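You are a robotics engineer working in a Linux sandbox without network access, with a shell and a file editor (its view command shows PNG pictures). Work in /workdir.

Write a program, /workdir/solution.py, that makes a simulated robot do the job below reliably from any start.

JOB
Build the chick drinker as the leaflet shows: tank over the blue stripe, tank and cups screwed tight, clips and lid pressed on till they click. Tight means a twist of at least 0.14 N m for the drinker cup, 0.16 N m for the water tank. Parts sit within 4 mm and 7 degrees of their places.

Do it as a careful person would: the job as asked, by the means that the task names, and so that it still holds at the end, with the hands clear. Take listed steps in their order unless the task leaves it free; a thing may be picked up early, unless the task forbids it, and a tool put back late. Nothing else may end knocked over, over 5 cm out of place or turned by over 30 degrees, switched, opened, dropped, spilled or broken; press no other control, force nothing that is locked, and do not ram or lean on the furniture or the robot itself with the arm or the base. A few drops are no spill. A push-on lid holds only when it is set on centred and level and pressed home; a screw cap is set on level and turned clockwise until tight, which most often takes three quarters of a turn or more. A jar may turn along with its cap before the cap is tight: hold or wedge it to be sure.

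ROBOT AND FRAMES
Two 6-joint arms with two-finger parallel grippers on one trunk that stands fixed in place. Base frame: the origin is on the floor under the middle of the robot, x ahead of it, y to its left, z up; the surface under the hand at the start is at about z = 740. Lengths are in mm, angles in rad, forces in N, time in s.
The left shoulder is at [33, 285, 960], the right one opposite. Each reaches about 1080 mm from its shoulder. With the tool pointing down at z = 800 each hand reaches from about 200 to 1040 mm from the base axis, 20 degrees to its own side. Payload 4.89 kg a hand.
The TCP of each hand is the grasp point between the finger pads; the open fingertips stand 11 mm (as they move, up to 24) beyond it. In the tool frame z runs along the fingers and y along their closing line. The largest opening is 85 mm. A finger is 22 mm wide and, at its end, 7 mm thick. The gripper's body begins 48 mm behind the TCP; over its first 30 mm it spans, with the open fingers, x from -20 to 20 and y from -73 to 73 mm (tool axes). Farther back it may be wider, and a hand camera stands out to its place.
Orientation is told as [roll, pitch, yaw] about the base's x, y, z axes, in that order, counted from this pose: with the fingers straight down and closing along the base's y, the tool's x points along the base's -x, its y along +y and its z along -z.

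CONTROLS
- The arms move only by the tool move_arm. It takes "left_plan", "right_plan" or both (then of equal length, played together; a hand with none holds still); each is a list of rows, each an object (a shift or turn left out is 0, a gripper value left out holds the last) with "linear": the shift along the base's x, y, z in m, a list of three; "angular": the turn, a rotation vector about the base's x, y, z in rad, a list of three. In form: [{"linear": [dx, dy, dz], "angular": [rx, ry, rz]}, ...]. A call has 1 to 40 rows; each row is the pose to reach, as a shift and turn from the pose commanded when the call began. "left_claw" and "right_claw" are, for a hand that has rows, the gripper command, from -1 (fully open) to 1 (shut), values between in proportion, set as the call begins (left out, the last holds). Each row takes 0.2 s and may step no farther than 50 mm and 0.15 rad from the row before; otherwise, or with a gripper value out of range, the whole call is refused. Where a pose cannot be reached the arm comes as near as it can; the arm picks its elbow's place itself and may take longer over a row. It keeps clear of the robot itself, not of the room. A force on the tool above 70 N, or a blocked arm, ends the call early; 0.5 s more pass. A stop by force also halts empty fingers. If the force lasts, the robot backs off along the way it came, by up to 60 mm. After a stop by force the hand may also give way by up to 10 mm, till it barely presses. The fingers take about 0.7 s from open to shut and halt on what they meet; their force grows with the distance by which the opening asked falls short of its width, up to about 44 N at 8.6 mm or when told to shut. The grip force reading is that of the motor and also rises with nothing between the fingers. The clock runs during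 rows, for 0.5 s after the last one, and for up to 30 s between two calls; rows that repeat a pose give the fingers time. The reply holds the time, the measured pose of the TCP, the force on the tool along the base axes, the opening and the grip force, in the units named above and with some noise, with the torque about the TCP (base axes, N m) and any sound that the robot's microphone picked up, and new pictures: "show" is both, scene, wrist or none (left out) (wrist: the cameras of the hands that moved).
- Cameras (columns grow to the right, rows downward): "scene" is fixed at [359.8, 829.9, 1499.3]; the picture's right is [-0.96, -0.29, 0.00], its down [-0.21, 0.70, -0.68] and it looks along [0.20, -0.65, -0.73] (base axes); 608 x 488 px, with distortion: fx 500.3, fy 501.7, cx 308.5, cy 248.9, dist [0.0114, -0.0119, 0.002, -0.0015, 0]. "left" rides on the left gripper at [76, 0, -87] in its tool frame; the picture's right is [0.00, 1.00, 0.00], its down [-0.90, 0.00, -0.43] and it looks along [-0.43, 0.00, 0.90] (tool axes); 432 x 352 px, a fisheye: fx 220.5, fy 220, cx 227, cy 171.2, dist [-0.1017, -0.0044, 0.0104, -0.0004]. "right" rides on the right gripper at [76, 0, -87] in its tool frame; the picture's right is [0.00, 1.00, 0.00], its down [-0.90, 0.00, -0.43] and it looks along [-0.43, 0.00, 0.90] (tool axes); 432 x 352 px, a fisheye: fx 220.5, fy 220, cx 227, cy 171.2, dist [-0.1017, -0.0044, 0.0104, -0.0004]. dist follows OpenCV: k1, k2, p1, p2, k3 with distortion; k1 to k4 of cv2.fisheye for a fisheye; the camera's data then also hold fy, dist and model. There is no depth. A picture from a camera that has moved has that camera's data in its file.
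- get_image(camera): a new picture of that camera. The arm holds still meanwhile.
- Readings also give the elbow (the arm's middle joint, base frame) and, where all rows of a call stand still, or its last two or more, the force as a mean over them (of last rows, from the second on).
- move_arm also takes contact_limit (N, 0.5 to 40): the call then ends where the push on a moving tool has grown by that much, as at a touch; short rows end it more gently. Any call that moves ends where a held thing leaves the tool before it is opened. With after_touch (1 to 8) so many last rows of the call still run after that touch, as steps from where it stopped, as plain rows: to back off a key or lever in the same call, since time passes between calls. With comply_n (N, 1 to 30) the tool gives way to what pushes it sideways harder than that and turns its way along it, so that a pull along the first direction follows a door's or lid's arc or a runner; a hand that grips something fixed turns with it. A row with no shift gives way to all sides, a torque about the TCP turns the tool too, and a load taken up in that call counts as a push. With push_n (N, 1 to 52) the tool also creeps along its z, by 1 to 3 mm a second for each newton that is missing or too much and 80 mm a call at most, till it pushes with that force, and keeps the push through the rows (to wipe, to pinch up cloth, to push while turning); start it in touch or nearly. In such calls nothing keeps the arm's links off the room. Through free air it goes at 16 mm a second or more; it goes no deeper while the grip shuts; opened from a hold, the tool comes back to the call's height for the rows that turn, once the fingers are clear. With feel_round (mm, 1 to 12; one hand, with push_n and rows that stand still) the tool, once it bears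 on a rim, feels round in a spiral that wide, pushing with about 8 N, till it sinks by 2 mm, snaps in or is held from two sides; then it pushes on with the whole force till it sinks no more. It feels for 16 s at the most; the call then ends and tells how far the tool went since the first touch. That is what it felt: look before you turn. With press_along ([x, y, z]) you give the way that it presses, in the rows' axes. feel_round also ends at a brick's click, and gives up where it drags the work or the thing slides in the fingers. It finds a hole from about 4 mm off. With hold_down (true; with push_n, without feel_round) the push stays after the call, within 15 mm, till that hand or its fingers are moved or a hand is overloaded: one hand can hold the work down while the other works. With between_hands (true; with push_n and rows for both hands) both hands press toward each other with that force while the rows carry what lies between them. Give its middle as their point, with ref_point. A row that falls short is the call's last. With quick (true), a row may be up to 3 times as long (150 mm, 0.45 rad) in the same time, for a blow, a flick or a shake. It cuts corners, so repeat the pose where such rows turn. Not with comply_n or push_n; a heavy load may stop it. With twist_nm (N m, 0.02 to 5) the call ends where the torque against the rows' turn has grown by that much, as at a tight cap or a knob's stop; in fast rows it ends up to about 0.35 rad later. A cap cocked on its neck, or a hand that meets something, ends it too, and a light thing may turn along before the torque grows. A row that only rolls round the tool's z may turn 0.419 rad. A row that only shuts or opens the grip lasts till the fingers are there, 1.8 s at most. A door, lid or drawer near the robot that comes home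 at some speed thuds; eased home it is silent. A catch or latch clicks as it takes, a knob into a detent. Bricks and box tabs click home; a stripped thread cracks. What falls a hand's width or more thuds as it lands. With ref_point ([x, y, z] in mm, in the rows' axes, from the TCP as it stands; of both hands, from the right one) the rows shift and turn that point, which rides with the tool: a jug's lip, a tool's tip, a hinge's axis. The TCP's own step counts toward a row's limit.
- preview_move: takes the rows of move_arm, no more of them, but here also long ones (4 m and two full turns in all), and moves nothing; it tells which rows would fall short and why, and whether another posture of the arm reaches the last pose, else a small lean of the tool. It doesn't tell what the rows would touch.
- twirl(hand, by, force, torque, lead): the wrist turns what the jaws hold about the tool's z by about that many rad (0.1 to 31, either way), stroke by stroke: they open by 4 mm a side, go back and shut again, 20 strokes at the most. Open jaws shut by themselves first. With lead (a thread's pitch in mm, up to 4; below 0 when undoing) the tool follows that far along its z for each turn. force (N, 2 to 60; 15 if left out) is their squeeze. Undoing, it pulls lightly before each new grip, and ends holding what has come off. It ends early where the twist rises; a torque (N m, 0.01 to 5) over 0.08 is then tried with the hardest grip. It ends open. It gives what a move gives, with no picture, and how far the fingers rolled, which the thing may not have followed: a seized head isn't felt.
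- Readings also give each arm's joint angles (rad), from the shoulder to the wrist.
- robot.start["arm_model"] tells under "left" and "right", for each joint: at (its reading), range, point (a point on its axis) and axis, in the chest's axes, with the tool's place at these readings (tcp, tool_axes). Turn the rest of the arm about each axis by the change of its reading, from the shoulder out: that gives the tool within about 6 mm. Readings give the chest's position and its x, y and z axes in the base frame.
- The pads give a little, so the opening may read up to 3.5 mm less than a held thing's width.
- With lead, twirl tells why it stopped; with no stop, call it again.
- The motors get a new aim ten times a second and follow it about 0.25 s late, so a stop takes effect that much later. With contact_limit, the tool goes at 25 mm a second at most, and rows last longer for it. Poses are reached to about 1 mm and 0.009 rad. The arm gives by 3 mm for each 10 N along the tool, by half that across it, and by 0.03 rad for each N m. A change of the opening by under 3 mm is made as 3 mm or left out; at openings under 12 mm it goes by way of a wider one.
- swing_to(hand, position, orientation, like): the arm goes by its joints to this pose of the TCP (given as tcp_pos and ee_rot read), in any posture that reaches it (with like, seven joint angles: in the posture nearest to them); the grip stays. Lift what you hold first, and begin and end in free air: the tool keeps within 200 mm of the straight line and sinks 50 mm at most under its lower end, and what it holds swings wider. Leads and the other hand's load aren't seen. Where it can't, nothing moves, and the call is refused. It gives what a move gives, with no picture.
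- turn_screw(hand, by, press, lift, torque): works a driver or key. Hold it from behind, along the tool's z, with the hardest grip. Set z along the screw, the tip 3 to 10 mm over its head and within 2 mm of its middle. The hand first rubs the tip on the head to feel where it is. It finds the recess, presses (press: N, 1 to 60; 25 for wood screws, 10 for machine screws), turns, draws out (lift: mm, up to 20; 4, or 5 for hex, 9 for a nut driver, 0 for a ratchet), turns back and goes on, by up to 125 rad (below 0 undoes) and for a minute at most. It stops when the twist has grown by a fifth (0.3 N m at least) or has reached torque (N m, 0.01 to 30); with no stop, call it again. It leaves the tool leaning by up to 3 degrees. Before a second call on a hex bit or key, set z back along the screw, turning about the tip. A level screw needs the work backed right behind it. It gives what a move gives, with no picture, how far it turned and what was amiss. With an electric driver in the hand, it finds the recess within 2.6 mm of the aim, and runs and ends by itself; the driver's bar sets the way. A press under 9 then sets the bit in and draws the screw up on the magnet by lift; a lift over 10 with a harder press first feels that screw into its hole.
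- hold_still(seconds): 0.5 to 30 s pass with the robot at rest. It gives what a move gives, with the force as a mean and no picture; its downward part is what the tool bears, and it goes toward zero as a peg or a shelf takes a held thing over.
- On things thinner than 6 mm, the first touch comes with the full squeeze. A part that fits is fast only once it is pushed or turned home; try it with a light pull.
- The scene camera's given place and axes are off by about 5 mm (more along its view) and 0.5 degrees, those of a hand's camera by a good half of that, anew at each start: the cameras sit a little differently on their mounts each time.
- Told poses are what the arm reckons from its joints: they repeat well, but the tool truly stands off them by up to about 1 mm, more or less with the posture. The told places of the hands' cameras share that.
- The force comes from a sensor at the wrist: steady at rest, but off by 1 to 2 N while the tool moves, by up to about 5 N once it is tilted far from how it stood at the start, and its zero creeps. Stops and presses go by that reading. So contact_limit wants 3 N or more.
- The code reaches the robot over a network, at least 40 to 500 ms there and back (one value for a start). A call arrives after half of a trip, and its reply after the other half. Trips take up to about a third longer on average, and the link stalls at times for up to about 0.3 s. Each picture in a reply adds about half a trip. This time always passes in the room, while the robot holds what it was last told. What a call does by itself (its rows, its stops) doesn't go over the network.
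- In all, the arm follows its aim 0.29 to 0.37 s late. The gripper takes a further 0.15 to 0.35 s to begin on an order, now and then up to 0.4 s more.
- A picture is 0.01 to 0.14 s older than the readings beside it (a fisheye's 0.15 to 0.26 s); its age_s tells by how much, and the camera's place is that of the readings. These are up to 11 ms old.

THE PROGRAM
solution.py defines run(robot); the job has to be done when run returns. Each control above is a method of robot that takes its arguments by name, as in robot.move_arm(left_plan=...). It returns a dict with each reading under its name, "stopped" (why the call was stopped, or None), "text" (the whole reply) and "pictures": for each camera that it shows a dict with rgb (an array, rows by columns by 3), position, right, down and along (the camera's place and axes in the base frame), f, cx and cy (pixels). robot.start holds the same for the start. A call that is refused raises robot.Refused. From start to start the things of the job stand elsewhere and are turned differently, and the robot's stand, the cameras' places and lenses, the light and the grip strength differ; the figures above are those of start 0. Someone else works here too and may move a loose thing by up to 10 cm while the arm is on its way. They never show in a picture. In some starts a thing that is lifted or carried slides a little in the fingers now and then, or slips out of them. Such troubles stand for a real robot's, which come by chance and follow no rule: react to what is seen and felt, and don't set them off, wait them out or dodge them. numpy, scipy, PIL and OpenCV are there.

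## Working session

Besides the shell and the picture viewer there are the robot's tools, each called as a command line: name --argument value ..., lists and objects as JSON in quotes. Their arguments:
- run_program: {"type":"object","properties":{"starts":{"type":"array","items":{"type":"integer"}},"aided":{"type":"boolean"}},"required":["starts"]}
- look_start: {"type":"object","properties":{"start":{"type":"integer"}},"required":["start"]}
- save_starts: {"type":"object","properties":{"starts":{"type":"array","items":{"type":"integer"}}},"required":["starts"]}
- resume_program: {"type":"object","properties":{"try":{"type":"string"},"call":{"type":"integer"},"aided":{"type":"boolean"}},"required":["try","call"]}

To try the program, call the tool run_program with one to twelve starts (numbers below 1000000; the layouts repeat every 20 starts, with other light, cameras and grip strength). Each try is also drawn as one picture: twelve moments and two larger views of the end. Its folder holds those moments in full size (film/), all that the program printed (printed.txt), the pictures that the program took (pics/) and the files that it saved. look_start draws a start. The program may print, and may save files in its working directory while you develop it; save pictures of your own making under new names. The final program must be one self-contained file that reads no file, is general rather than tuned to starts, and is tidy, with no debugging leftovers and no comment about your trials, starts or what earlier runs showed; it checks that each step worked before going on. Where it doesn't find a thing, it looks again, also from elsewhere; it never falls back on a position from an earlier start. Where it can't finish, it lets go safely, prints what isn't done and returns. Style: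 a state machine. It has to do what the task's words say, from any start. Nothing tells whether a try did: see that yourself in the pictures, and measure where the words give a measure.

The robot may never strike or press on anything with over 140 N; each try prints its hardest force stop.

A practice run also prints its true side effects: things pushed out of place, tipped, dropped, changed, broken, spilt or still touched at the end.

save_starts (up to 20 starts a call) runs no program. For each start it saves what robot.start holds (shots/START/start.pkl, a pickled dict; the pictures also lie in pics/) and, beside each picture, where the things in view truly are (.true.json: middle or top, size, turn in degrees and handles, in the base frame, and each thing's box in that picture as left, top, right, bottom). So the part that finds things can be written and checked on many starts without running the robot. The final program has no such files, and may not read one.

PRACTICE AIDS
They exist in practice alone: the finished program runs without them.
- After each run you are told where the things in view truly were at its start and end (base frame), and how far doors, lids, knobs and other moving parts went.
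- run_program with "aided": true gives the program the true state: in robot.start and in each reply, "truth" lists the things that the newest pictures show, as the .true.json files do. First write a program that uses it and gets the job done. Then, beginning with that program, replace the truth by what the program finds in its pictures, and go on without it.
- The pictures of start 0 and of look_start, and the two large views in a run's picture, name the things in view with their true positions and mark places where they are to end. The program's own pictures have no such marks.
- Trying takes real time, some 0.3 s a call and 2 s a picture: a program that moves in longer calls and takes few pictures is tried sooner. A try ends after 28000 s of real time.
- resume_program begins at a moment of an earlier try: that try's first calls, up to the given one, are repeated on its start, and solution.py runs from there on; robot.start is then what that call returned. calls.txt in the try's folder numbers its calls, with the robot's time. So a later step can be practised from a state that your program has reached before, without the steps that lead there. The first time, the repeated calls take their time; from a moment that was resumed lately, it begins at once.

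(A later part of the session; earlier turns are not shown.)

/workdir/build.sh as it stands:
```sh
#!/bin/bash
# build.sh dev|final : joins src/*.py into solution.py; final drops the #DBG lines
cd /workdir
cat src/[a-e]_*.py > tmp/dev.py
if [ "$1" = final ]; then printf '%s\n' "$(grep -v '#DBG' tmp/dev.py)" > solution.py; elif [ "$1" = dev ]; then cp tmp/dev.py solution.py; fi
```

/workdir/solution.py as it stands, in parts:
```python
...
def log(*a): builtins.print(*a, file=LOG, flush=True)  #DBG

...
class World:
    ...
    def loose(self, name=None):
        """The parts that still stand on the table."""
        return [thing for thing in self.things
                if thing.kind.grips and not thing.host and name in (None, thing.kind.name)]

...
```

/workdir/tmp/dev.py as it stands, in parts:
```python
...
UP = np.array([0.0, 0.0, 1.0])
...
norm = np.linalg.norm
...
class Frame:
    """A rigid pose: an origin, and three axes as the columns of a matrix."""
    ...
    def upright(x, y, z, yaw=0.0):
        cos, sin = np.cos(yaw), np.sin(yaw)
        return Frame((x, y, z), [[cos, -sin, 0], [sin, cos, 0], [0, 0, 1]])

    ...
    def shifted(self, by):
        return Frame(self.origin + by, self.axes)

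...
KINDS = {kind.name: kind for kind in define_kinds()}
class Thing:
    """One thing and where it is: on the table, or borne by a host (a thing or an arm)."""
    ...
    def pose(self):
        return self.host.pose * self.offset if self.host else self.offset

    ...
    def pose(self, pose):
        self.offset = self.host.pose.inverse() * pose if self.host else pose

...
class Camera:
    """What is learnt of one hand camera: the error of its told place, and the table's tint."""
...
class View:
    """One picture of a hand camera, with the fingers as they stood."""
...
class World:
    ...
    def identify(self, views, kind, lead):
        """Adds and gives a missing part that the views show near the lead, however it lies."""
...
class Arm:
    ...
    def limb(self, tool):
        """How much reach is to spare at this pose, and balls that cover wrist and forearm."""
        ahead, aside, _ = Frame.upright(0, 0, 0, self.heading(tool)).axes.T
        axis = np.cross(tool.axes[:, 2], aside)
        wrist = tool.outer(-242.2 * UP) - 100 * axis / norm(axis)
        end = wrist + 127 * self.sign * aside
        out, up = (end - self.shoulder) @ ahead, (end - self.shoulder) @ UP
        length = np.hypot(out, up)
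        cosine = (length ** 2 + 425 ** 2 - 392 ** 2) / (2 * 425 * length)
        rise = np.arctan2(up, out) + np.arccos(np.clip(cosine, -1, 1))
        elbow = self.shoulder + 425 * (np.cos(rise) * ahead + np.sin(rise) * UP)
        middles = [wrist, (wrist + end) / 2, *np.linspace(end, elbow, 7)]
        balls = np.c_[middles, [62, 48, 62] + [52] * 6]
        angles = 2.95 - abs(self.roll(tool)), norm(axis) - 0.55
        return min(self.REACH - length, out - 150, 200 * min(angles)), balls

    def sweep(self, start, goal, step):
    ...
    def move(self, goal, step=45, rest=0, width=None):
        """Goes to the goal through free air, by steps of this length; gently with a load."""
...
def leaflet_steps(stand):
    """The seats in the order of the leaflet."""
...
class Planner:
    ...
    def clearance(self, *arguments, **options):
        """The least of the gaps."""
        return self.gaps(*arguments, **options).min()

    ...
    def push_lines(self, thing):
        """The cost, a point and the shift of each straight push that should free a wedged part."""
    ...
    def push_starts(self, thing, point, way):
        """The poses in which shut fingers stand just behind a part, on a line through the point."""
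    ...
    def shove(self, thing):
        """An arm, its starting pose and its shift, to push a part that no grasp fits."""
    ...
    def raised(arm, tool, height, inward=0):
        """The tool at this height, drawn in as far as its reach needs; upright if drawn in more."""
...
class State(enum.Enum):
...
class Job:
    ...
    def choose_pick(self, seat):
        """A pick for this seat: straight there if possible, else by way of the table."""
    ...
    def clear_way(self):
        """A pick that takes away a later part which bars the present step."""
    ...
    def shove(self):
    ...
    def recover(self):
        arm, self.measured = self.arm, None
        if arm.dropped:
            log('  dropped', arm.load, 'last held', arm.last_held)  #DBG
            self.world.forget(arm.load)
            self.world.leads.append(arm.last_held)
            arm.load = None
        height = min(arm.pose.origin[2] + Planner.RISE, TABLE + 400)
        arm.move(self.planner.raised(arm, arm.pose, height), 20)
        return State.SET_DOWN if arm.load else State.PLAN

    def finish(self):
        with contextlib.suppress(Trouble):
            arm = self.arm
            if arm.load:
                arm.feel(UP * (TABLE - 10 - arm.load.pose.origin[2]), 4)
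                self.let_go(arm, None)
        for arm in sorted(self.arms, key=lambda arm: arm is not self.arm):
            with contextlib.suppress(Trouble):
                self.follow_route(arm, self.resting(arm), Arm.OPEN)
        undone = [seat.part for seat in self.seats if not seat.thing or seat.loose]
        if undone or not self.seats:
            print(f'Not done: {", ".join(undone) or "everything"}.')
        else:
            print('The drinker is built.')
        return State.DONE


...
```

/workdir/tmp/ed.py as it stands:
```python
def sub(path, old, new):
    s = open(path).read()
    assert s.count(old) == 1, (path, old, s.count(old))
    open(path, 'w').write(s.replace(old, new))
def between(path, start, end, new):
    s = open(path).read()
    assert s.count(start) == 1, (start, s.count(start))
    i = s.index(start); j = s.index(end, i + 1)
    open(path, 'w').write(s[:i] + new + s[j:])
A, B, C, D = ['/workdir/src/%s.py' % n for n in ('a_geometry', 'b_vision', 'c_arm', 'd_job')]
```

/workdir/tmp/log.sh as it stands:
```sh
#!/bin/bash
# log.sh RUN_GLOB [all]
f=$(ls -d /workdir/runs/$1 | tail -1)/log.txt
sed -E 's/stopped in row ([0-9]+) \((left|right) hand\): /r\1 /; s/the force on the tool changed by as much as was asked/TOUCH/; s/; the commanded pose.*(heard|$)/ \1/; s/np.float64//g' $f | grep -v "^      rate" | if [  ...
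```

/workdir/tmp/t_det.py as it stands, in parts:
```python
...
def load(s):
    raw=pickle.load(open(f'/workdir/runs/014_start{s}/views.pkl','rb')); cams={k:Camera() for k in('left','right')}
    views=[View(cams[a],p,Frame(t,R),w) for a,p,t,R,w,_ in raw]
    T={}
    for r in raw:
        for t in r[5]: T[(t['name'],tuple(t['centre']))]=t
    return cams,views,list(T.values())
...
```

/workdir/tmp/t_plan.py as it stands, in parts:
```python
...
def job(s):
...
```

View /workdir/tmp/prev.png

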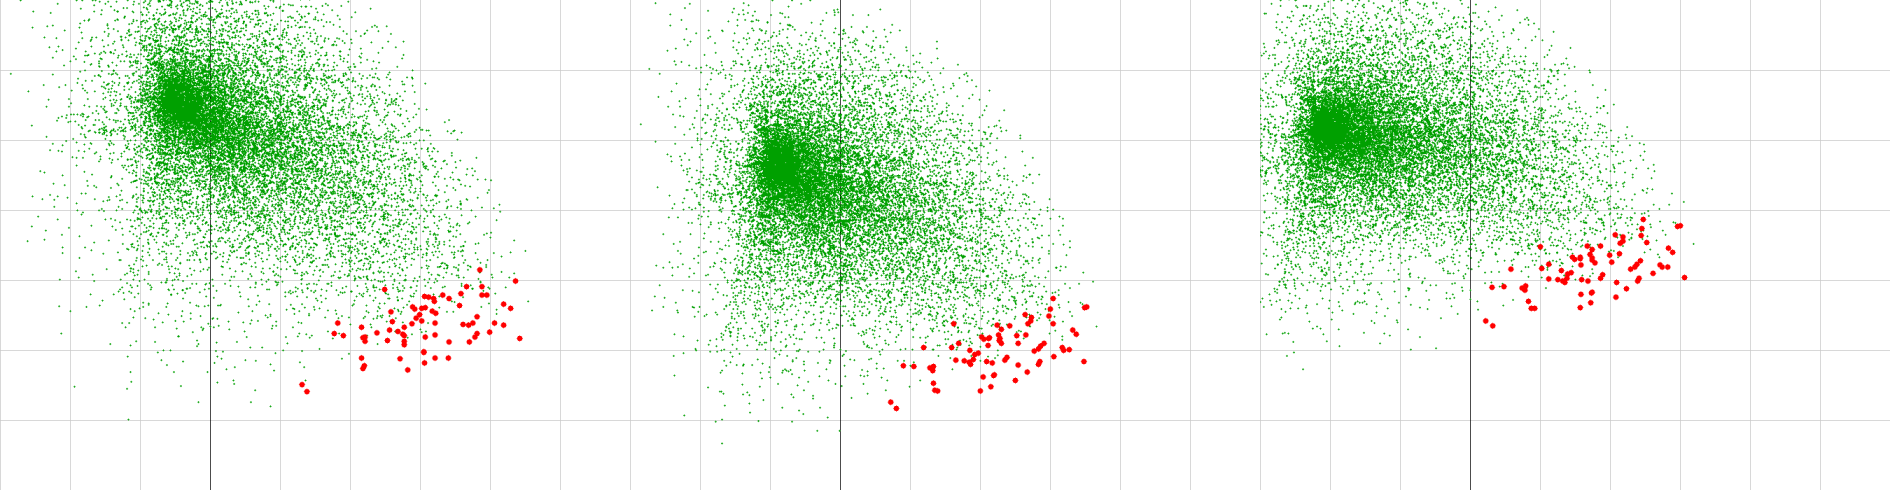

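```bash
cd /workdir/tmp; cat > fix2.py <<'EOF'
from ed import *
sub(C, """        return min(self.REACH - length, out - 150, 200 * min(angles)), balls
""", """        from_other_arm = wrist @ (0.88, 0.48 * self.sign, 0) - 140
        return min(self.REACH - length, out - 150, from_other_arm, 200 * min(angles)), balls
""")
sub(D, """        arm.move(self.planner.raised(arm, arm.pose, height), 20)
        return State.SET_DOWN if arm.load else State.PLAN
""", """        with contextlib.suppress(Trouble):
            arm.move(self.planner.raised(arm, arm.pose, height), 20)
        return State.RECOVER if arm.dropped else State.SET_DOWN if arm.load else State.PLAN
""")
EOF
python fix2.py; cd ..; ./build.sh; cd tmp; cat > t105.py <<'EOF'
from t_plan import *
d=pickle.load(open('/workdir/runs/036_start105/inspect143.pkl','rb'))
j=job(5); W=j.world; W.things=[Thing(KINDS[n],Frame(o,a)) for n,o,a in d['things']]
print(d['truth'])
for t in W.things: print(t)
EOF
python t105.py; ./log.sh '036_start105*' | tail -20; (python t_plan.py > plan.out 2>&1 &)
```

```text
[{'name': 'square pipe', 'centre': [753.0, 269.0, 755.0], 'size': [320.0, 28.0, 30.0], 'yaw': 91.0, 'tilt': 0, 'foot_top_z': [740.0, 770.0]}]
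stand<683.8 230.7 740.0 y-1.569 t0.000>
leaflet<820.0 190.0 740.0 y0.020 t0.000>
cup<980.5 -102.0 740.0 y-0.000 t0.000>
cup<489.2 -239.2 740.0 y-0.000 t0.000>
float<665.9 -212.4 740.0 y-0.000 t0.000>
float<585.0 -108.1 740.0 y-0.000 t0.000>
float<668.8 24.5 740.0 y-0.000 t0.000>
strainer<812.4 -92.9 740.0 y-0.000 t0.000>
lid<713.4 523.7 740.0 y-0.000 t0.000>
tank<702.0 -52.4 740.0 y-0.000 t0.000>
clip<589.7 385.9 740.0 y2.389 t0.000>
clip<577.9 471.4 740.0 y2.721 t0.000>
plug<467.4 385.4 740.0 y-2.539 t0.000>
plug<535.7 297.8 740.0 y1.430 t0.000>
cup<588.4 192.3 740.0 y-0.000 t0.000>
  pick left pipe<752.0 426.5 740.0 y1.590 t0.000> Grip(width=22, tips=7, along=0.0, turn=0.0, give=0.0) <752.0 426.5 770.5 y1.590 t-0.000> score 38.9 spot None
GRASP pipe
  escape [12.  0.  0.]
ALIGN pipe
INJECT pipe [1. 0. 0.] <751.5 270.4 812.8 y1.580 t-0.000>
TROUBLE the pipe has left the fingers
RECOVER pipe
  dropped pipe<752.0 269.8 832.2 y1.585 t0.003> last held [751.98 270.08 862.45]
PLAN pipe
SEARCH pipe
      places 0.89 [752. 267. 765.] 0.62 [751. 384. 969.] 0.34 [709. 199. 983.] 0.19 [753. 282. 922.]
  truths [('pipe', [753.0, 269.0, 755.0], 91.0, 0)] suspects [('pipe', array([752.31, 266.99, 764.68])), ('pipe', array([750.9 , 384.14, 968.65])), ('pipe', array([708.72, 198.8 , 983.  ]))]
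INSPECT pipe
  truths [('pipe', [753.0, 269.0, 755.0], 91.0, 0)] suspects [752.31 266.99 764.68]
      places 0.98 [754. 275. 769.] 0.65 [676. 335. 875.] 0.53 [699. 310. 846.] 0.34 [698. 360. 837.]
  identified 1.50 pipe<751.8 269.5 740.0 y1.584 t0.000> [751.81 269.52 755.  ]
INSPECT pipe
PLAN pipe
SHOVE pipe
FINISH pipe
```

```bash
cd /workdir/tmp; cat >> t105.py <<'EOF'
th=Thing(KINDS['pipe'],Frame.upright(751.8,269.5,740,1.584)); W.things.append(th); j.seats=leaflet_steps(W.stand); j.seat=j.seats[0]; P=j.planner
print('pick',j.choose_pick(j.seat))
for c,point,shift in sorted(P.push_lines(th),key=first):
    print(round(c),point.round(),shift.round())
    for start in P.push_starts(th,point,shift/norm(shift)):
        for arm in j.arms:
            down = [start.shifted(UP * rise) for rise in (0, 20, 45, 68)]
            across = [start.shifted(shift * share) for share in np.linspace(0, 1, 12)]
            a,b=P.clearance(arm,down,0),P.clearance(arm,down+across,0,[th])
            if min(a,b)>-6: print('    ',arm.side,start,'%.1f %.1f'%(a,b))
print(P.shove(th))
EOF
python t105.py | tail -n +17 | head -70; cat plan.out
```

```text
pick None
205 [752. 270. 755.] [ -0. 160.   0.]
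     left <752.1 91.5 769.6 y1.572 t-0.000> 3.5 -1.0
     left <752.1 91.5 769.6 y-1.569 t-0.000> 3.5 -1.0
     left <752.1 91.5 769.6 y0.002 t-0.000> 5.6 5.6
     right <744.0 91.5 768.2 y-3.140 t-0.350> -4.7 -4.7
     right <744.0 91.5 768.2 y0.001 t-0.350> -4.7 -4.7
     left <744.0 91.5 768.2 y0.001 t-0.350> -4.7 -4.7
(<dev.Arm object at 0x7f21b5f2fed0>, <752.1 91.5 769.6 y0.002 t-0.000>, array([ -0.25, 160.  ,   0.  ]))
0 5s Lpip Lcli Lcli[11] Lplu Lplu Rcup Rcup Lcup~7 Lcup Rflo Lflo Lflo Rtan~ Ltan Lstr Llid
1 5s Lpip[5] Lcli Lcli Rtan~ Rplu Lplu Rcup Rcup Rcup~ Lcup Rflo Lflo Lflo Ltan Lstr Llid
2 6s Rpip Lcli[5] Lcli Lplu Lplu Rcup[12] Rcup Rcup Rflo Rflo Rflo Rstr~ Ltan Lstr Llid
3 6s Lpip[10] Lcli Lcli Lplu Lplu Lcup Rcup~ Lcup Rcup~ Lcup Lflo7 Lflo Rflo~ Lflo Ltan Lstr Llid
```

```bash
cd /workdir/runs/036_start105; ls | head -30; cat printed.txt; ls /workdir/runs | tail -15
```

```text
calls.txt
film
film.png
inspect085.pkl
inspect109.pkl
inspect143.pkl
log.txt
pics
printed.txt
s054_pick_pipe.pkl
s112_pick_pipe.pkl
search078.pkl
search102.pkl
search136.pkl
solution.py
views.pkl
align: the pipe has left the fingers
align: the pipe has left the fingers
shove: found no way to take a pipe to its place
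Not done: pipe, clip, clip, plug, plug, cup, cup, cup, float, float, float, tank, strainer, lid.
035_start92
035_start95
035_start97
035_start98
035_start99
036_start100
036_start101
036_start102
036_start103
036_start104
036_start105
036_start106
036_start71
037_start0
037_start1
```

```bash
cd /workdir; diff runs/036_start105/solution.py tmp/dev.py | head -80; tmp/log.sh '036_start105*' | grep -n -E "found|leaflet|stand|cameras" | head
```

```text
1185c1185,1186
<         return min(self.REACH - length, out - 150, 200 * min(angles)), balls
---
>         from_other_arm = wrist @ (0.88, 0.48 * self.sign, 0) - 140
>         return min(self.REACH - length, out - 150, from_other_arm, 200 * min(angles)), balls
1804c1805
<         self.stood = True  # whether the part in hand stood upright when it was taken
---
>         self.leeway = 0  # how far off its reckoned place the part in hand may be
2124,2131c2125,2133
<         view = self.look_from(arm, start.shifted(UP * Planner.RISE), 0)
<         if world.locate([view], part) and norm(part.middle - place) < 6:
<             planner.failed.append(start)
<             arm.settle(start.shifted(UP * 42))
<             if not arm.feel(start.origin - arm.pose.origin, 6, 4):
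<                 arm.feel(shift, 12, 6)
<                 arm.move(arm.pose.shifted(-5 * shift / norm(shift)))
<                 part.pose = part.pose.shifted(shift / 2)
---
>         world.review(self.look_from(arm, start.shifted(UP * Planner.RISE), 0))
>         if part not in world.things or norm(part.middle - place) > 6:
>             return State.PLAN
>         planner.failed.append(start)
>         arm.settle(start.shifted(UP * 42))
>         if not arm.feel(start.origin - arm.pose.origin, 6, 4):
>             arm.feel(shift, 12, 6)
>             arm.move(arm.pose.shifted(-5 * shift / norm(shift)))
>             part.pose = part.pose.shifted(shift / 2)
2166c2168
<         self.stood = pick.thing.stands
---
>         self.leeway = 0 if pick.thing.stands else 15
2189c2191
<         if thing.pose.origin[2] > spot.origin[2] + 7:
---
>         if thing.pose.origin[2] > spot.origin[2] + 7 + self.leeway:
2190a2193
>             self.leeway += 15
2194c2197
<         if not (planned and self.stood and thing.stands):
---
>         if self.leeway or not (planned and thing.stands):
2311,2312c2314,2316
<         arm.move(self.planner.raised(arm, arm.pose, height), 20)
<         return State.SET_DOWN if arm.load else State.PLAN
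---
>         with contextlib.suppress(Trouble):
>             arm.move(self.planner.raised(arm, arm.pose, height), 20)
>         return State.RECOVER if arm.dropped else State.SET_DOWN if arm.load else State.PLAN
2350,2393d2353
< 
< 
< class Inject(Job):
<     MOST_TROUBLES = 60
< 
<     def align(self):
<         arm, seat, world = self.arm, self.seat, self.world
<         self.done = getattr(self, 'done', [])
<         if self.done.count(seat.part) < (2 if seat.part in ('pipe', 'tank') else 1):
<             self.done.append(seat.part)
<             rnd = np.random.default_rng(int(abs(arm.pose.origin[0] * 10)))
<             th, st = arm.load, world.stand
<             others = [t for t in world.things if t is not th]
<             for _ in range(1500):
<                 long = seat.part in ('pipe', 'tank')
<                 n = np.array([(-1, 0, 0), (-1, 0, 0), (-1, 0, 0), (1, 0, 0), (0, 1, 0), (0, -1, 0)][rnd.integers(4 if long else 6)], float)
<                 t = np.cross(UP, n)
<                 tilt = 0 if seat.part == 'pipe' else 1.15 if long else rnd.choice([0, 0.8, 1.1])
<                 yaw = rnd.choice([-1, 1]) * HALF / 2 if seat.part == 'pipe' else rnd.integers(4) * HALF / 2
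<                 axes = turned(n * tilt * rnd.choice([-1, 1])) @ turned(UP * (yaw + rnd.normal(0, 0.01)))
<                 pose = Frame(st.pose.origin + t * rnd.uniform(-1, 1) * (70 if long else 120 if n[0] else 35), axes) * Frame(-th.kind.middle)
<                 pts = pose.outer(th.kind.hull)
<                 pose = pose.shifted(UP * (TABLE - pts[:, 2].min()) + n * ((50 if n[0] else 150) + rnd.uniform(2, 5) - ((pts - st.pose.origin) @ n).min()))
<                 pts = pose.outer(th.kind.hull)
<                 if min(o.distance(pts).min() for o in others) < 1: continue
<                 for rise in (8, 25, 42, 55):
<                     goal = pose.shifted(UP * rise) * th.offset.inverse()
<                     if self.planner.clearance(arm, [goal, goal.shifted(UP * 60)], arm.width + 16) > 5 and self.planner.clearance(arm, [goal.shifted(UP * 60)], arm.width + 16, load=(th.kind, th.offset)) > 5:
<                         log('INJECT', seat.part, n, goal)
<                         self.travel(arm, goal.shifted(UP * 60))
2:  found [stand<684.0 231.0 740.0 y-1.568 t0.000>, leaflet<820.0 190.0 740.0 y0.020 t0.000>, cup<981.6 -102.1 740.0 y-0.000 t0.000>, cup<490.4 -239.4 740.0 y-0.000 t0.000>, cup<590.9 193.6 740.0 y-0.000 t0.000>, float<665.7 -212.5 740.0 y-0.000 t0.000>, float<585.3 -108.0 740.0 y-0.000 t0.000>, float<669.5 24.8 740.0 y-0.000 t0.000>, strainer<812.7 -93.7 740.0 y-0.000 t0.000>, lid<713.5 523.9 740.0 y-0.000 t0.000>, pipe<444.3 59.6 740.0 y1.862 t0.000>, tank<702.6 -51.8 740.0 y-0.000 t0.000>, clip<589.8 386.3 740.0 y2.402 t0.000>, clip<578.0 471.7 740.0 y2.723 t0.000>, plug<536.0 298.4 740.0 y1.446 t0.000>, plug<467.8 385.5 740.0 y-2.550 t0.000>] missing []
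5:  cameras [(array([ 1.98,  2.58, -3.2 ]), array([-0.29, -0.27, -0.36])), (array([ 0.47, -1.44, -4.33]), array([-0.64,  0.29,  0.5 ]))]
```

```bash
cd /workdir/tmp; cat >> t105.py <<'EOF'
arm,start,shift=P.shove(th)
print([round(arm.limb(start.shifted(UP*r))[0],1) for r in (0,20,45,68)], Rob.start['chest position'])
rnd=np.random.default_rng(0)
for k in range(10):
    th.pose=Frame.upright(751.81+rnd.normal(0,.05),269.52+rnd.normal(0,.05),740,1.584+rnd.normal(0,.0005)); print(P.shove(th))
import glob
print(sorted({tuple(pickle.load(open(f,'rb'))['chest position']) for f in glob.glob('/workdir/shots/*/start.pkl')}))
EOF
python t105.py | tail -n 12; cat plan.out
```

```text
[np.float64(90.0), np.float64(90.0), np.float64(90.0), np.float64(90.0)] [-0.0, -0.0, 960.1]
(<dev.Arm object at 0x7f4bb9533ed0>, <752.1 91.5 769.6 y0.002 t-0.000>, array([ -0.25, 160.  ,   0.  ]))
(<dev.Arm object at 0x7f4bb9533ed0>, <752.1 91.5 769.6 y0.002 t-0.000>, array([ -0.25, 160.  ,   0.  ]))
(<dev.Arm object at 0x7f4bb9533ed0>, <752.2 91.6 769.6 y0.002 t-0.000>, array([ -0.25, 160.  ,   0.  ]))
(<dev.Arm object at 0x7f4bb9533ed0>, <752.0 91.5 769.6 y0.002 t-0.000>, array([ -0.25, 160.  ,   0.  ]))
(<dev.Arm object at 0x7f4bb9533ed0>, <752.0 91.5 769.6 y0.002 t-0.000>, array([ -0.25, 160.  ,   0.  ]))
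(<dev.Arm object at 0x7f4bb9533ed0>, <752.1 91.5 769.6 y0.002 t-0.000>, array([ -0.25, 160.  ,   0.  ]))
(<dev.Arm object at 0x7f4bb9533ed0>, <752.1 91.6 769.6 y0.002 t-0.000>, array([ -0.25, 160.  ,   0.  ]))
(<dev.Arm object at 0x7f4bb9533ed0>, <752.2 91.5 769.6 y0.002 t-0.000>, array([ -0.25, 160.  ,   0.  ]))
(<dev.Arm object at 0x7f4bb9533ed0>, <752.1 91.5 769.6 y0.002 t-0.000>, array([ -0.25, 160.  ,   0.  ]))
(<dev.Arm object at 0x7f4bb9533ed0>, <752.0 91.5 769.6 y0.002 t-0.000>, array([ -0.25, 160.  ,   0.  ]))
[(-0.2, -0.1, 960.0), (-0.2, 0.0, 960.1), (-0.1, 0.0, 959.9), (0.0, -0.3, 959.9), (0.0, -0.1, 960.0), (-0.0, -0.1, 960.1), (0.0, -0.0, 959.9), (-0.0, 0.0, 960.1), (-0.0, 0.1, 960.0), (0.1, -0.2, 959.9), (0.1, -0.1, 959.9), (0.1, -0.1, 960.1), (0.1, 0.0, 960.0), (0.1, 0.0, 960.1), (0.1, 0.1, 960.1)]
0 5s Lpip Lcli Lcli[11] Lplu Lplu Rcup Rcup Lcup~7 Lcup Rflo Lflo Lflo Rtan~ Ltan Lstr Llid
1 5s Lpip[5] Lcli Lcli Rtan~ Rplu Lplu Rcup Rcup Rcup~ Lcup Rflo Lflo Lflo Ltan Lstr Llid
2 6s Rpip Lcli[5] Lcli Lplu Lplu Rcup[12] Rcup Rcup Rflo Rflo Rflo Rstr~ Ltan Lstr Llid
3 6s Lpip[10] Lcli Lcli Lplu Lplu Lcup Rcup~ Lcup Rcup~ Lcup Lflo7 Lflo Rflo~ Lflo Ltan Lstr Llid
4 5s Lpip Lcli~7 Lcli Lcli~ Lcli Lplu Lplu Lcup Rcup~ Lcup Rcup~ Lcup Lflo Lflo7 Lflo Rtan~ Ltan Lstr7 Llid
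5 5s Lpip Lcli Lcli Rplu Lplu Rcup Lcup Rcup~22 Lcup Rflo[10] Lflo Lflo Ltan Lstr7 Llid
6 5s Lpip Lcli[6] Lcli Lplu29 Lplu~14 Lplu Lcup Lcup Lcup Rflo Lflo Lflo Ltan Lstr Llid7
7 6s Lpip Lcli Lcli~14[8] Lcli Lplu~7 Rplu Lplu Rcup Lcup Rcup~ Lcup Rflo Rflo7 Rflo~ Lflo Rstr~ Rtan~22 Ltan Lstr Llid
8 6s Lpip Lcli Lcli Lplu Lplu Rcup Rcup Rcup Rflo Rflo Lflo Rstr~ Rtan~ Ltan Lstr Llid
9 6s Lpip Lcli Lcli~ Lcli Rplu Lplu Rcup Lcup~14 Lcup Rcup~7 Lcup Rflo Lflo Rflo~ Lflo Rstr~ Ltan Lstr Llid7
10 6s Lpip Lcli Lcli Lplu Lplu Rcup Lcup Lcup Lflo Rflo7 Lflo7 Rtan~ Ltan Lstr7 Llid
```

```bash
cd /workdir/tmp; cat > t105b.py <<'EOF'
from t_plan import *
d=pickle.load(open('/workdir/runs/036_start105/inspect143.pkl','rb'))
j=job(5); W=j.world; W.things=[Thing(KINDS[n],Frame(o,a)) for n,o,a in d['things']]
views=[]
for v in d['views']:
    cam=Camera(); cam.error=Frame(*v['error']); cam.tints=v['tints']; views.append(View(cam,v['pic'],Frame(*v['tool']),v['width']))
th=W.identify(views,KINDS['pipe'],d['place']); print(th, th.pose.origin, th.pose.axes)
j.seats=leaflet_steps(W.stand); j.seat=j.seats[0]; P=j.planner
print(j.choose_pick(j.seat), j.clear_way())
print(P.shove(th))
for c,point,shift in sorted(P.push_lines(th),key=first): print(round(c),point.round(),shift.round())
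EOF
python t105b.py; cat snap.py | head -30
```

```text
import sys, pickle, os
os.chdir('/workdir/tmp'); sys.path.insert(0,'/workdir/tmp')
from dev import *
def load(path):
    d = pickle.load(open(path,'rb'))
    cam = Camera(); cam.error = Frame(*d['error']); cam.tints = list(d['tints'])
    view = View(cam, d['pic'], Frame(*d['tool']), d['width'])
    things = [Thing(KINDS[n], Frame(o,a)) for n,o,a,h in d['things']]
    held = None
    for t,(n,o,a,h) in zip(things,d['things']):
        if h>=0: t.attach(things[h])
        if h==-2: held = t
    return view, things, held, d
def draw(view, roots, things, scale=3, crop=None, pts=None):
    img = cv2.resize(view.lens['rgb'], None, fx=scale, fy=scale, interpolation=cv2.INTER_CUBIC)
    for r in roots:
        o = Outline(view, r, things)
        if len(o):
            for p,h in zip(o.pixels, o.hits()):
                cv2.circle(img, tuple(np.round(((p+0.5)*scale-0.5)*16).astype(int)), 20, (0,255,0) if h else (255,0,0), -1, cv2.LINE_AA, 4)
    if pts is not None:
        for p in view.project(pts)[0]:
            cv2.circle(img, tuple(np.round(((p+0.5)*scale-0.5)*16).astype(int)), 20, (255,0,255), -1, cv2.LINE_AA, 4)
    if crop: img = img[crop[1]*scale:crop[3]*scale, crop[0]*scale:crop[2]*scale]
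    return img
def save(name, img): cv2.imwrite('/workdir/tmp/'+name, img[...,::-1])Traceback (most recent call last):
  File "/workdir/tmp/t105b.py", line 7, in <module>
    th=W.identify(views,KINDS['pipe'],d['place']); print(th, th.pose.origin, th.pose.axes)
  File "/workdir/tmp/dev.py", line 1062, in identify
    stray = Stray(kind, views, self)
  File "/workdir/tmp/dev.py", line 877, in __init__
    self.images = self.evidence(TABLE)
                  ~~~~~~~~~~~~~^^^^^^^
  File "/workdir/tmp/dev.py", line 882, in evidence
    return [view.evidence(self.kind.shaded, self.world, level) for view in self.views]
            ~~~~~~~~~~~~~^^^^^^^^^^^^^^^^^^^^^^^^^^^^^^^^^^^^^
  File "/workdir/tmp/dev.py", line 627, in evidence
    faces[world.table.flat_distance(points) > 0] = 255
          ^^^^^^^^^^^^^^^^^^^^^^^^^
AttributeError: 'NoneType' object has no attribute 'flat_distance'
```

```bash
cd /workdir/tmp; sed -i "s/^views=\[\]/views=[]; t=d['table']; W.table=Box(t[:2],t[2:],(739,740))/" t105b.py; python t105b.py; cat plan.out | tail -9
```

```text
pipe<751.8 269.5 740.0 y1.584 t0.000> [751.81 269.52 740.  ] [[-0.01 -1.    0.  ]
 [ 1.   -0.01  0.  ]
 [ 0.    0.    1.  ]]
None None
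(<dev.Arm object at 0x7f676bb37ed0>, <752.1 91.5 769.6 y0.002 t-0.000>, array([ -0.25, 160.  ,   0.  ]))
205 [752. 270. 755.] [ -0. 160.   0.]
11 7s Lpip Lcli Lcli Lplu Lplu Rcup Rcup Lcup Rflo Lflo Lflo Rstr~ Ltan Lstr Llid[8]
12 6s Lpip[11] Lcli Lcli Lplu Lplu Rcup~ Lcup Lcup~14 Lcup Rcup~ Lcup Lflo Lflo Lflo Llid~42 Rtan~ Ltan Lstr Llid
13 7s Lpip Lcli Lcli~[3] Lcli Lplu Lplu Lcup Lcup Rcup~ Lcup Lflo Lflo Lflo Rtan~14 Ltan Lstr Llid7[9]
14 4s Lpip Lcli Lcli Lplu[7] Lplu7 Lcup Lcup~7 Lcup Rcup~ Lcup Lflo7 Lflo Lflo7 Ltan Lstr Llid
15 7s Lpip Lcli Lcli~[11] Lcli Lplu Lplu Rcup Rcup Rcup~ Lcup Lflo Rflo Rflo7 Rstr~ Ltan Lstr Llid
16 5s Rpip Lcli Rcli Lplu Lplu Rcup Rcup Rcup Rflo Rflo Lflo Ltan Lstr Llid
17 6s Lpip Lcli Lcli Lplu Lplu[5] Lcup Lcup Lcup Lflo Lflo Rflo~14 Lflo Rtan~ Ltan Lstr Llid
18 7s Lpip Lcli Lcli~14 Lcli Ltan~ Lplu7 Lplu7 Lcup Rcup~ Lcup Rcup~ Lcup Lflo Lflo Lflo Rstr~22 Ltan Lstr Llid
19 5s Lpip Lcli Lcli Lplu Lplu Rcup Lcup Rcup~ Lcup Lflo Lflo Lflo7 Ltan Lstr7 Llid
```

```bash
cd /workdir; ./build.sh dev; sed -n 136,150p runs/036_start105/calls.txt | cut -c1-150; for s in 101 102 104; do tmp/log.sh "036_start$s" all | grep -B3 -m1 "^SHOVE" | cut -c1-140; tmp/log.sh "036_start$s" all | grep -B14 -m1 "^SHOVE" | grep -E "#[0-9]+" | tail -1 | cut -c1-100;  tmp/log.sh "036_start$s" | grep -m1 "  shove"; done
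```

```text
136 360.0 s get_image
137 364.3 s move_arm
138 366.3 s move_arm
139 366.6 s get_image
140 371.2 s move_arm
141 371.4 s get_image
142 376.0 s move_arm
143 376.2 s get_image
144 408.2 s move_arm
145 412.7 s move_arm
146 413.7 s move_arm
147 418.6 s move_arm
  identified 1.65 pipe<666.7 166.3 740.0 y1.574 t0.000> [666.66 166.28 755.  ]
INSPECT pipe
PLAN pipe
SHOVE pipe
    #82 picture [ 0.94  0.37 -0.78]
  shove right pipe<666.7 166.3 740.0 y1.574 t0.000> <694.1 4.1 768.2 y-1.574 t-0.350> [-70.    0.2   0. ]
  identified 1.53 pipe<617.3 197.2 740.0 y1.578 t0.000> [617.26 197.23 755.  ]
INSPECT pipe
PLAN pipe
SHOVE pipe
    #92 picture [ 0.54  0.48 -0.7 ]
  shove left pipe<617.3 197.2 740.0 y1.578 t0.000> <641.6 363.6 769.6 y-2.750 t-0.000> [-64.69 -26.74   0.  ]
  identified 1.40 pipe<903.1 274.3 740.0 y-1.592 t0.000> [903.08 274.25 755.  ]
INSPECT pipe
PLAN pipe
SHOVE pipe
    #82 picture [-1.05  0.42 -0.55]
  shove left pipe<903.1 274.3 740.0 y-1.592 t0.000> <880.6 440.5 769.6 y-0.390 t-0.000> [ 64.73 -26.64   0.  ]
```

resume_program --try "036_start105" --call 143 --aided true

```text
start 105: the program ran to its end; ended at 1941 s after 541 calls; force stops 0; side effects: none; picture: runs/038_start105/film.png
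truly, at the start (base frame, mm): square pipe middle [445.0, 59.0, 755.0], turned 107.0 degrees; end plug middle [469.0, 385.0, 752.0], turned -147.0 degrees; end plug middle [537.0, 297.0, 752.0], turned 81.0 degrees; cup float middle [585.0, -109.0, 761.0], turned -55.0 degrees; cup float middle [670.0, 24.0, 761.0], turned -73.0 degrees; cup float middle [666.0, -213.0, 761.0], turned 36.0 degrees; tank strainer middle [813.0, -94.0, 760.0], turned 24.0 degrees; saddle clip middle [580.0, 471.0, 749.0], turned -24.0 degrees; saddle clip middle [591.0, 385.0, 749.0], turned -44.0 degrees; drinker cup middle [979.0, -104.0, 759.0], turned -15.0 degrees; drinker cup middle [490.0, -238.0, 759.0], turned 133.0 degrees; drinker cup middle [590.0, 192.0, 759.0], turned 86.0 degrees; water tank middle [703.0, -53.0, 810.0], turned 158.0 degrees; tank lid middle [715.0, 523.0, 754.0], turned 159.0 degrees; drinker stand middle [685.0, 230.0, 779.0], turned -90.0 degrees; leaflet middle [918.0, 188.0, 873.0], turned -89.0 degrees
truly, at the end (base frame, mm): square pipe middle [685.0, 230.0, 811.0], turned -90.0 degrees; end plug middle [685.0, 392.0, 807.0], turned 90.0 degrees; end plug middle [684.0, 67.0, 807.0], turned -90.0 degrees; cup float middle [685.0, 189.0, 855.0], turned -25.0 degrees; cup float middle [685.0, 110.0, 855.0], turned -74.0 degrees; cup float middle [685.0, 269.0, 855.0], turned 80.0 degrees; tank strainer middle [685.0, 351.0, 954.0], turned 54.0 degrees; saddle clip middle [685.0, 150.0, 814.0], turned -90.0 degrees; saddle clip middle [685.0, 310.0, 814.0], turned -90.0 degrees; drinker cup middle [685.0, 270.0, 837.0], turned 15.0 degrees; drinker cup middle [685.0, 190.0, 837.0], turned 179.0 degrees; drinker cup middle [685.0, 110.0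, 837.0], turned 73.0 degrees; water tank middle [685.0, 352.0, 888.0], turned -153.0 degrees; tank lid middle [685.0, 351.0, 981.0], turned 150.0 degrees; drinker stand middle [685.0, 230.0, 779.0], turned -90.0 degrees; leaflet middle [918.0, 188.0, 873.0], turned -89.0 degrees
The drinker is built.
```

```bash
cd /workdir; tmp/log.sh '038_start105' all | sed -n '/^CALIBRATE/,$p' | grep -A60 -m1 "^SHOVE" | cut -c1-200; tmp/log.sh '038_start105' | head -20 | cut -c1-200
```

```text
SHOVE pipe
  shove left pipe<752.5 269.8 740.0 y1.584 t0.000> <752.8 91.8 769.6 y0.001 t-0.000> [ -0.22 160.     0.  ]
    #50 522s r <665.2 -212.8 1059.8 y-1.984 t-0.004> w85.1 F [ 0.3 -0.3 -0.9] T [ 0.05  0.02 -0.01]  
    #51 527s r <440.7 -580.2 1059.9 y0.002 t-0.002> w85.1 F [-0.1  0.1 -0.2] T [-0.03 -0.01 -0.01]  
    #52 530s l <753.0 91.1 1059.4 y-0.002 t-0.002> w0.0 F [-0.9  0.   0.8] T [-0.01 -0.11  0.  ]  
    #53 533s l <752.8 92.6 838.5 y0.007 t-0.004> w0.0 F [-0.6 -0.6  0.3] T [ 0.07 -0.06  0.01]  
    #54 picture [-0.8   0.66 -0.49]
    #55 534s l <753.5 91.6 812.1 y-0.002 t-0.003> w0.0 F [-1.3  0.6  0.7] T [-0.09 -0.15  0.  ]  
    #56 536s l <752.0 91.6 811.2 y0.007 t-0.006> w0.0 F [-0.1  0.2  0.8] T [-0.02  0.02  0.  ]  
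    #57 539s l <752.7 91.8 770.0 y0.007 t-0.006> w0.0 F [-1.   0.1  1.1] T [-0.03 -0.13  0.01] {'contact_limit': 6} 
    #58 546s l <753.0 252.3 770.1 y0.007 t-0.005> w0.0 F [-0.6  0.   1.5] T [-0.06 -0.09 -0.02] {'contact_limit': 12} 
    #59 547s l <752.8 246.8 769.5 y0.007 t-0.007> w0.0 F [-0.2  0.1  1.5] T [-0.02  0.01 -0.01]  
RECOVER pipe
    #60 549s l <752.9 246.7 837.4 y0.007 t-0.006> w0.0 F [-0.8 -0.2  0.3] T [ 0.02 -0.08  0.  ]  
PLAN pipe
SEARCH pipe
    #61 551s l <752.7 247.1 1030.4 y0.007 t-0.004> w85.1 F [-0.6  0.6  0. ] T [-0.09 -0.05  0.  ]  
    #62 556s l <802.7 325.6 1029.8 y2.688 t-0.005> w85.1 F [-0.5 -1.2  0.8] T [ 0.16 -0.06  0.  ]  
    #63 picture [-1.34  0.63 -0.68]
    #64 561s l <706.9 318.7 1029.7 y0.614 t-0.007> w85.1 F [-1.3  0.1  0.4] T [ 0.   -0.17  0.01]  
    #65 picture [-0.89  0.69 -0.75]
    #66 566s l <747.1 404.1 1030.5 y-1.464 t-0.003> w85.1 F [-1.1 -0.2  0.5] T [ 0.02 -0.15  0.01]  
    #67 picture [-1.01  0.48 -0.75]
      places 0.91 [751. 420. 761.] -0.10 [703. 393. 916.] -0.12 [749. 350. 888.] -0.21 [692. 377. 948.]
  truths [('pipe', [752.0, 425.0, 755.0], 91.0, 0)] suspects [('pipe', array([751.15, 419.99, 760.76])), ('pipe', array([702.68, 393.29, 916.  ])), ('pipe', array([749.3 , 349.79, 888.  ]))]
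INSPECT pipe
    #68 570s l <791.7 457.6 1030.0 y-2.407 t-0.002> w85.1 F [-1.1  0.9  0.7] T [-0.14 -0.14  0.  ]  
    #69 572s l <792.2 456.5 876.1 y-2.407 t-0.002> w85.1 F [-0.4  0.2  0.3] T [-0.03 -0.04  0.  ]  
    #70 picture [-1.29  0.61 -0.75]
    #71 576s l <698.8 437.6 876.0 y-0.321 t-0.004> w85.1 F [-0.4  0.6  0.4] T [-0.08 -0.03  0.01]  
    #72 picture [-0.85  0.53 -0.43]
    #73 581s l <760.8 365.6 875.5 y1.753 t-0.007> w85.1 F [-1.  -0.5  1.1] T [ 0.07 -0.11  0.02]  
    #74 picture [-1.13  0.38 -0.7 ]
  truths [('pipe', [752.0, 425.0, 755.0], 91.0, 0)] suspects [751.15 419.99 760.76]
      places 0.97 [752. 399. 769.] 0.24 [691. 406. 860.] -0.06 [699. 396. 848.] -0.10 [703. 392. 838.]
  identified 1.48 pipe<750.9 424.8 740.0 y1.592 t0.000> [750.87 424.82 755.  ]
INSPECT pipe
PLAN pipe
  pick left pipe<750.9 424.8 740.0 y1.592 t0.000> Grip(width=22, tips=7, along=0.0, turn=0.0, give=0.0) <750.9 424.8 770.5 y1.592 t-0.000> score 37.8 spot None
APPROACH pipe
    #75 598s l <750.8 425.4 874.9 y1.595 t-0.003> w35.9 F [-1.2 -0.1  1. ] T [ 0.02 -0.15  0.  ]  
    #76 600s l <751.2 424.8 838.8 y1.588 t-0.002> w35.9 F [-1.6  0.3  1.2] T [-0.05 -0.2   0.01]  
    #77 picture [-1.12  0.71 -0.55]
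  truth pipe<751.1 425.2 740.0 y1.592 t0.000> off [-0.86  0.23  0.  ] yaw 91.0 tilt 0
PLAN pipe
  pick left pipe<751.1 425.2 740.0 y1.592 t0.000> Grip(width=22, tips=7, along=0.0, turn=0.0, give=0.0) <751.1 425.2 770.5 y1.592 t-0.000> score 38.9 spot None
GRASP pipe
    #78 602s l <751.4 424.7 812.8 y1.588 t-0.002> w35.9 F [-1.1  0.1  1.2] T [-0.02 -0.12  0.04]  
    #79 603s l <750.8 425.4 812.8 y1.597 t-0.003> w35.9 F [-1.5  0.8  1.2] T [-0.12 -0.2   0.01]  
    #80 606s l <751.1 424.9 770.0 y1.597 t-0.002> w35.9 F [-1.3  0.2  1.2] T [-0.04 -0.16  0.01] {'contact_limit': 8} 
    #81 608s l <751.1 424.9 770.0 y1.597 t-0.003> w21.8 F [-1.1  0.3  1.1] T [-0.06 -0.16  0.03]  
  escape [12.  0.  0.]
    #82 609s l <763.5 425.0 773.7 y1.597 t-0.002> w21.8 F [-1.   0.5 -0.5] T [-0.07 -0.13  0.  ]  
    #83 611s l <763.2 425.0 838.6 y1.597 t-0.005> w21.8 F [-0.5  0.3 -1.3] T [-0.04 -0.06 -0.01]  
ALIGN pipe
    #84 614s l <763.1 424.9 1008.2 y1.588 t-0.004> w21.8 F [-1.2 -0.3  0.6] T [ 0.04 -0.15 -0.01]  
    #85 617s l <723.5 308.2 1007.7 y0.016 t-0.004> w21.8 F [-0.4  0.7  0.3] T [-0.08 -0.03  0.  ]  
    #86 620s l <683.6 191.7 1008.5 y-1.563 t-0.003> w21.8 F [-0.6  1.   0. ] T [-0.13 -0.04  0.01]  
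    #87 622s l <684.1 190.9 887.6 y-1.571 t-0.006> w21.8 F [-1.1  0.3  0.3] T [-0.04 -0.13  0.02]  
    #88 picture [-0.76  0.78 -0.48]
  held 0.84 slide -1.3 (0.84)
SURVEY None
  found [stand<684.3 231.3 740.0 y-1.570 t0.000>, leaflet<820.0 190.0 740.0 y0.020 t0.000>, cup<981.2 -103.1 740.0 y-0.000 t0.000>, cup<490.1 -239.2 740.0 y-0.000 t0.000>, cup<590.7 192.8 740.0 y-0.00
PLAN None
CALIBRATE None
  cameras [(array([ 2.13,  2.5 , -3.32]), array([-0.29, -0.27, -0.33])), (array([ 0.14, -1.51, -4.45]), array([-0.69,  0.39,  0.6 ]))]
PLAN None
SHOVE pipe
  shove left pipe<752.5 269.8 740.0 y1.584 t0.000> <752.8 91.8 769.6 y0.001 t-0.000> [ -0.22 160.     0.  ]
RECOVER pipe
PLAN pipe
SEARCH pipe
      places 0.91 [751. 420. 761.] -0.10 [703. 393. 916.] -0.12 [749. 350. 888.] -0.21 [692. 377. 948.]
  truths [('pipe', [752.0, 425.0, 755.0], 91.0, 0)] suspects [('pipe', array([751.15, 419.99, 760.76])), ('pipe', array([702.68, 393.29, 916.  ])), ('pipe', array([749.3 , 349.79, 888.  ]))]
INSPECT pipe
  truths [('pipe', [752.0, 425.0, 755.0], 91.0, 0)] suspects [751.15 419.99 760.76]
      places 0.97 [752. 399. 769.] 0.24 [691. 406. 860.] -0.06 [699. 396. 848.] -0.10 [703. 392. 838.]
  identified 1.48 pipe<750.9 424.8 740.0 y1.592 t0.000> [750.87 424.82 755.  ]
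INSPECT pipe
PLAN pipe
  pick left pipe<750.9 424.8 740.0 y1.592 t0.000> Grip(width=22, tips=7, along=0.0, turn=0.0, give=0.0) <750.9 424.8 770.5 y1.592 t-0.000> score 37.8 spot None
```

```bash
cd /workdir/tmp; cp dev.py dev_keep.py; cp ../runs/036_start105/solution.py dev.py; python t105b.py; cp dev_keep.py dev.py; ./log.sh 036_start105 all | tail -22 | cut -c1-160
```

```text
pipe<751.8 269.5 740.0 y1.584 t0.000> [751.81 269.52 740.  ] [[-0.01 -1.    0.  ]
 [ 1.   -0.01  0.  ]
 [ 0.    0.    1.  ]]
None None
(<dev.Arm object at 0x7ff2d152fed0>, <752.1 91.5 769.6 y0.002 t-0.000>, array([ -0.25, 160.  ,   0.  ]))
205 [752. 270. 755.] [ -0. 160.   0.]
    #136 picture [-0.9   0.58 -0.55]
      places 0.89 [752. 267. 765.] 0.62 [751. 384. 969.] 0.34 [709. 199. 983.] 0.19 [753. 282. 922.]
  truths [('pipe', [753.0, 269.0, 755.0], 91.0, 0)] suspects [('pipe', array([752.31, 266.99, 764.68])), ('pipe', array([750.9 , 384.14, 968.65])), ('pipe', arr
INSPECT pipe
    #137 364s l <781.0 314.6 1030.2 y-2.112 t-0.006> w85.1 F [-1.3 -0.3  0.7] T [ 0.03 -0.16  0.  ]  
    #138 366s l <780.3 314.1 880.1 y-2.110 t-0.002> w85.1 F [-0.9  0.4  0.7] T [-0.06 -0.11  0.01]  
    #139 picture [-0.9   0.72 -0.82]
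    #140 371s l <697.3 268.7 879.8 y-0.028 t-0.002> w85.1 F [-0.2 -0.2 -0.2] T [ 0.03 -0.01 -0.01]  
    #141 picture [-0.88  0.64 -0.7 ]
    #142 376s l <777.2 217.6 879.1 y2.051 t-0.003> w85.1 F [-1.1  0.5  0.6] T [-0.08 -0.13  0.  ]  
    #143 picture [-0.84  0.98 -0.35]
  truths [('pipe', [753.0, 269.0, 755.0], 91.0, 0)] suspects [752.31 266.99 764.68]
      places 0.98 [754. 275. 769.] 0.65 [676. 335. 875.] 0.53 [699. 310. 846.] 0.34 [698. 360. 837.]
  identified 1.50 pipe<751.8 269.5 740.0 y1.584 t0.000> [751.81 269.52 755.  ]
INSPECT pipe
PLAN pipe
SHOVE pipe
FINISH pipe
    #144 408s l <777.8 218.7 1060.9 y2.051 t-0.003> w85.1 F [-0.6  0.3  0.7] T [-0.04 -0.06 -0.02]  
    #145 413s l <439.1 580.1 1060.0 y0.005 t-0.005> w85.1 F [-0.1 -0.6  0. ] T [ 0.09 -0.01 -0.01]  
    #146 414s r <440.4 -579.8 1090.2 y-0.003 t-0.002> w85.1 F [ 0.2  0.1 -0.7] T [-0.01  0.04 -0.01]  
    #147 419s r <573.3 200.2 1090.7 y0.002 t-0.452> w85.1 F [1.3 0.7 0.3] T [-0.08  0.15 -0.04]  
```

```bash
cd /workdir; ./build.sh; cat > tmp/exp_dbg.py <<'EOF'


class Dbg(Inject):
    def shove(self):
        P, W = self.planner, self.world
        log('things', W.things, 'loose', W.loose(self.seat.part), 'failed', P.failed, [a.shoulder for a in self.arms])
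        for th in W.loose(self.seat.part):
            log(th, th.pose.origin, th.pose.axes, th.lowest, P.shove(th))
            for c, point, shift in sorted(P.push_lines(th), key=first):
                log(round(c), point, shift)
                for start in P.push_starts(th, point, shift / norm(shift)):
                    for arm in self.arms:
                        down = [start.shifted(UP * rise) for rise in (0, 20, 45, 68)]
                        across = [start.shifted(shift * share) for share in np.linspace(0, 1, 12)]
                        log('    ', arm.side, start, P.clearance(arm, down, 0), P.clearance(arm, down + across, 0, [th]))
        return State.DONE


def run(robot):
    Dbg(robot).run()
EOF
cat runs/036_start105/solution.py tmp/exp_dbg.py > solution.py
```

```text
(no output)
```

run_program --starts '[105]' --aided true

```text
start 105: the program ran to its end; ended at 202 s after 85 calls; force stops 0; side effects: none; picture: runs/039_start105/film.png
truly, at the start (base frame, mm): square pipe middle [445.0, 59.0, 755.0], turned 107.0 degrees; end plug middle [469.0, 385.0, 752.0], turned -147.0 degrees; end plug middle [537.0, 297.0, 752.0], turned 81.0 degrees; cup float middle [585.0, -109.0, 761.0], turned -55.0 degrees; cup float middle [670.0, 24.0, 761.0], turned -73.0 degrees; cup float middle [666.0, -213.0, 761.0], turned 36.0 degrees; tank strainer middle [813.0, -94.0, 760.0], turned 24.0 degrees; saddle clip middle [580.0, 471.0, 749.0], turned -24.0 degrees; saddle clip middle [591.0, 385.0, 749.0], turned -44.0 degrees; drinker cup middle [979.0, -104.0, 759.0], turned -15.0 degrees; drinker cup middle [490.0, -238.0, 759.0], turned 133.0 degrees; drinker cup middle [590.0, 192.0, 759.0], turned 86.0 degrees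; water tank middle [703.0, -53.0, 810.0], turned 158.0 degrees; tank lid middle [715.0, 523.0, 754.0], turned 159.0 degrees; drinker stand middle [685.0, 230.0, 779.0], turned -90.0 degrees; leaflet middle [918.0, 188.0, 873.0], turned -89.0 degrees
truly, at the end (base frame, mm): square pipe middle [754.0, 199.0, 755.0], turned -90.0 degrees; end plug middle [469.0, 385.0, 752.0], turned -147.0 degrees; end plug middle [537.0, 297.0, 752.0], turned 81.0 degrees; cup float middle [585.0, -109.0, 761.0], turned -55.0 degrees; cup float middle [670.0, 24.0, 761.0], turned -73.0 degrees; cup float middle [666.0, -213.0, 761.0], turned 36.0 degrees; tank strainer middle [813.0, -94.0, 760.0], turned 24.0 degrees; saddle clip middle [580.0, 471.0, 749.0], turned -24.0 degrees; saddle clip middle [591.0, 385.0, 749.0], turned -44.0 degrees; drinker cup middle [979.0, -104.0, 759.0], turned -15.0 degrees; drinker cup middle [490.0, -238.0, 759.0], turned 133.0 degrees; drinker cup middle [590.0, 192.0, 759.0], turned 86.0 degrees; water tank middle [703.0, -53.0, 810.0], turned 158.0 degrees; tank lid middle [715.0, 523.0, 754.0], turned 159.0 degrees; leaflet middle [918.0, 188.0, 873.0], turned -89.0 degrees; drinker stand middle [685.0, 230.0, 779.0], turned -90.0 degrees
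align: the pipe has left the fingers
```

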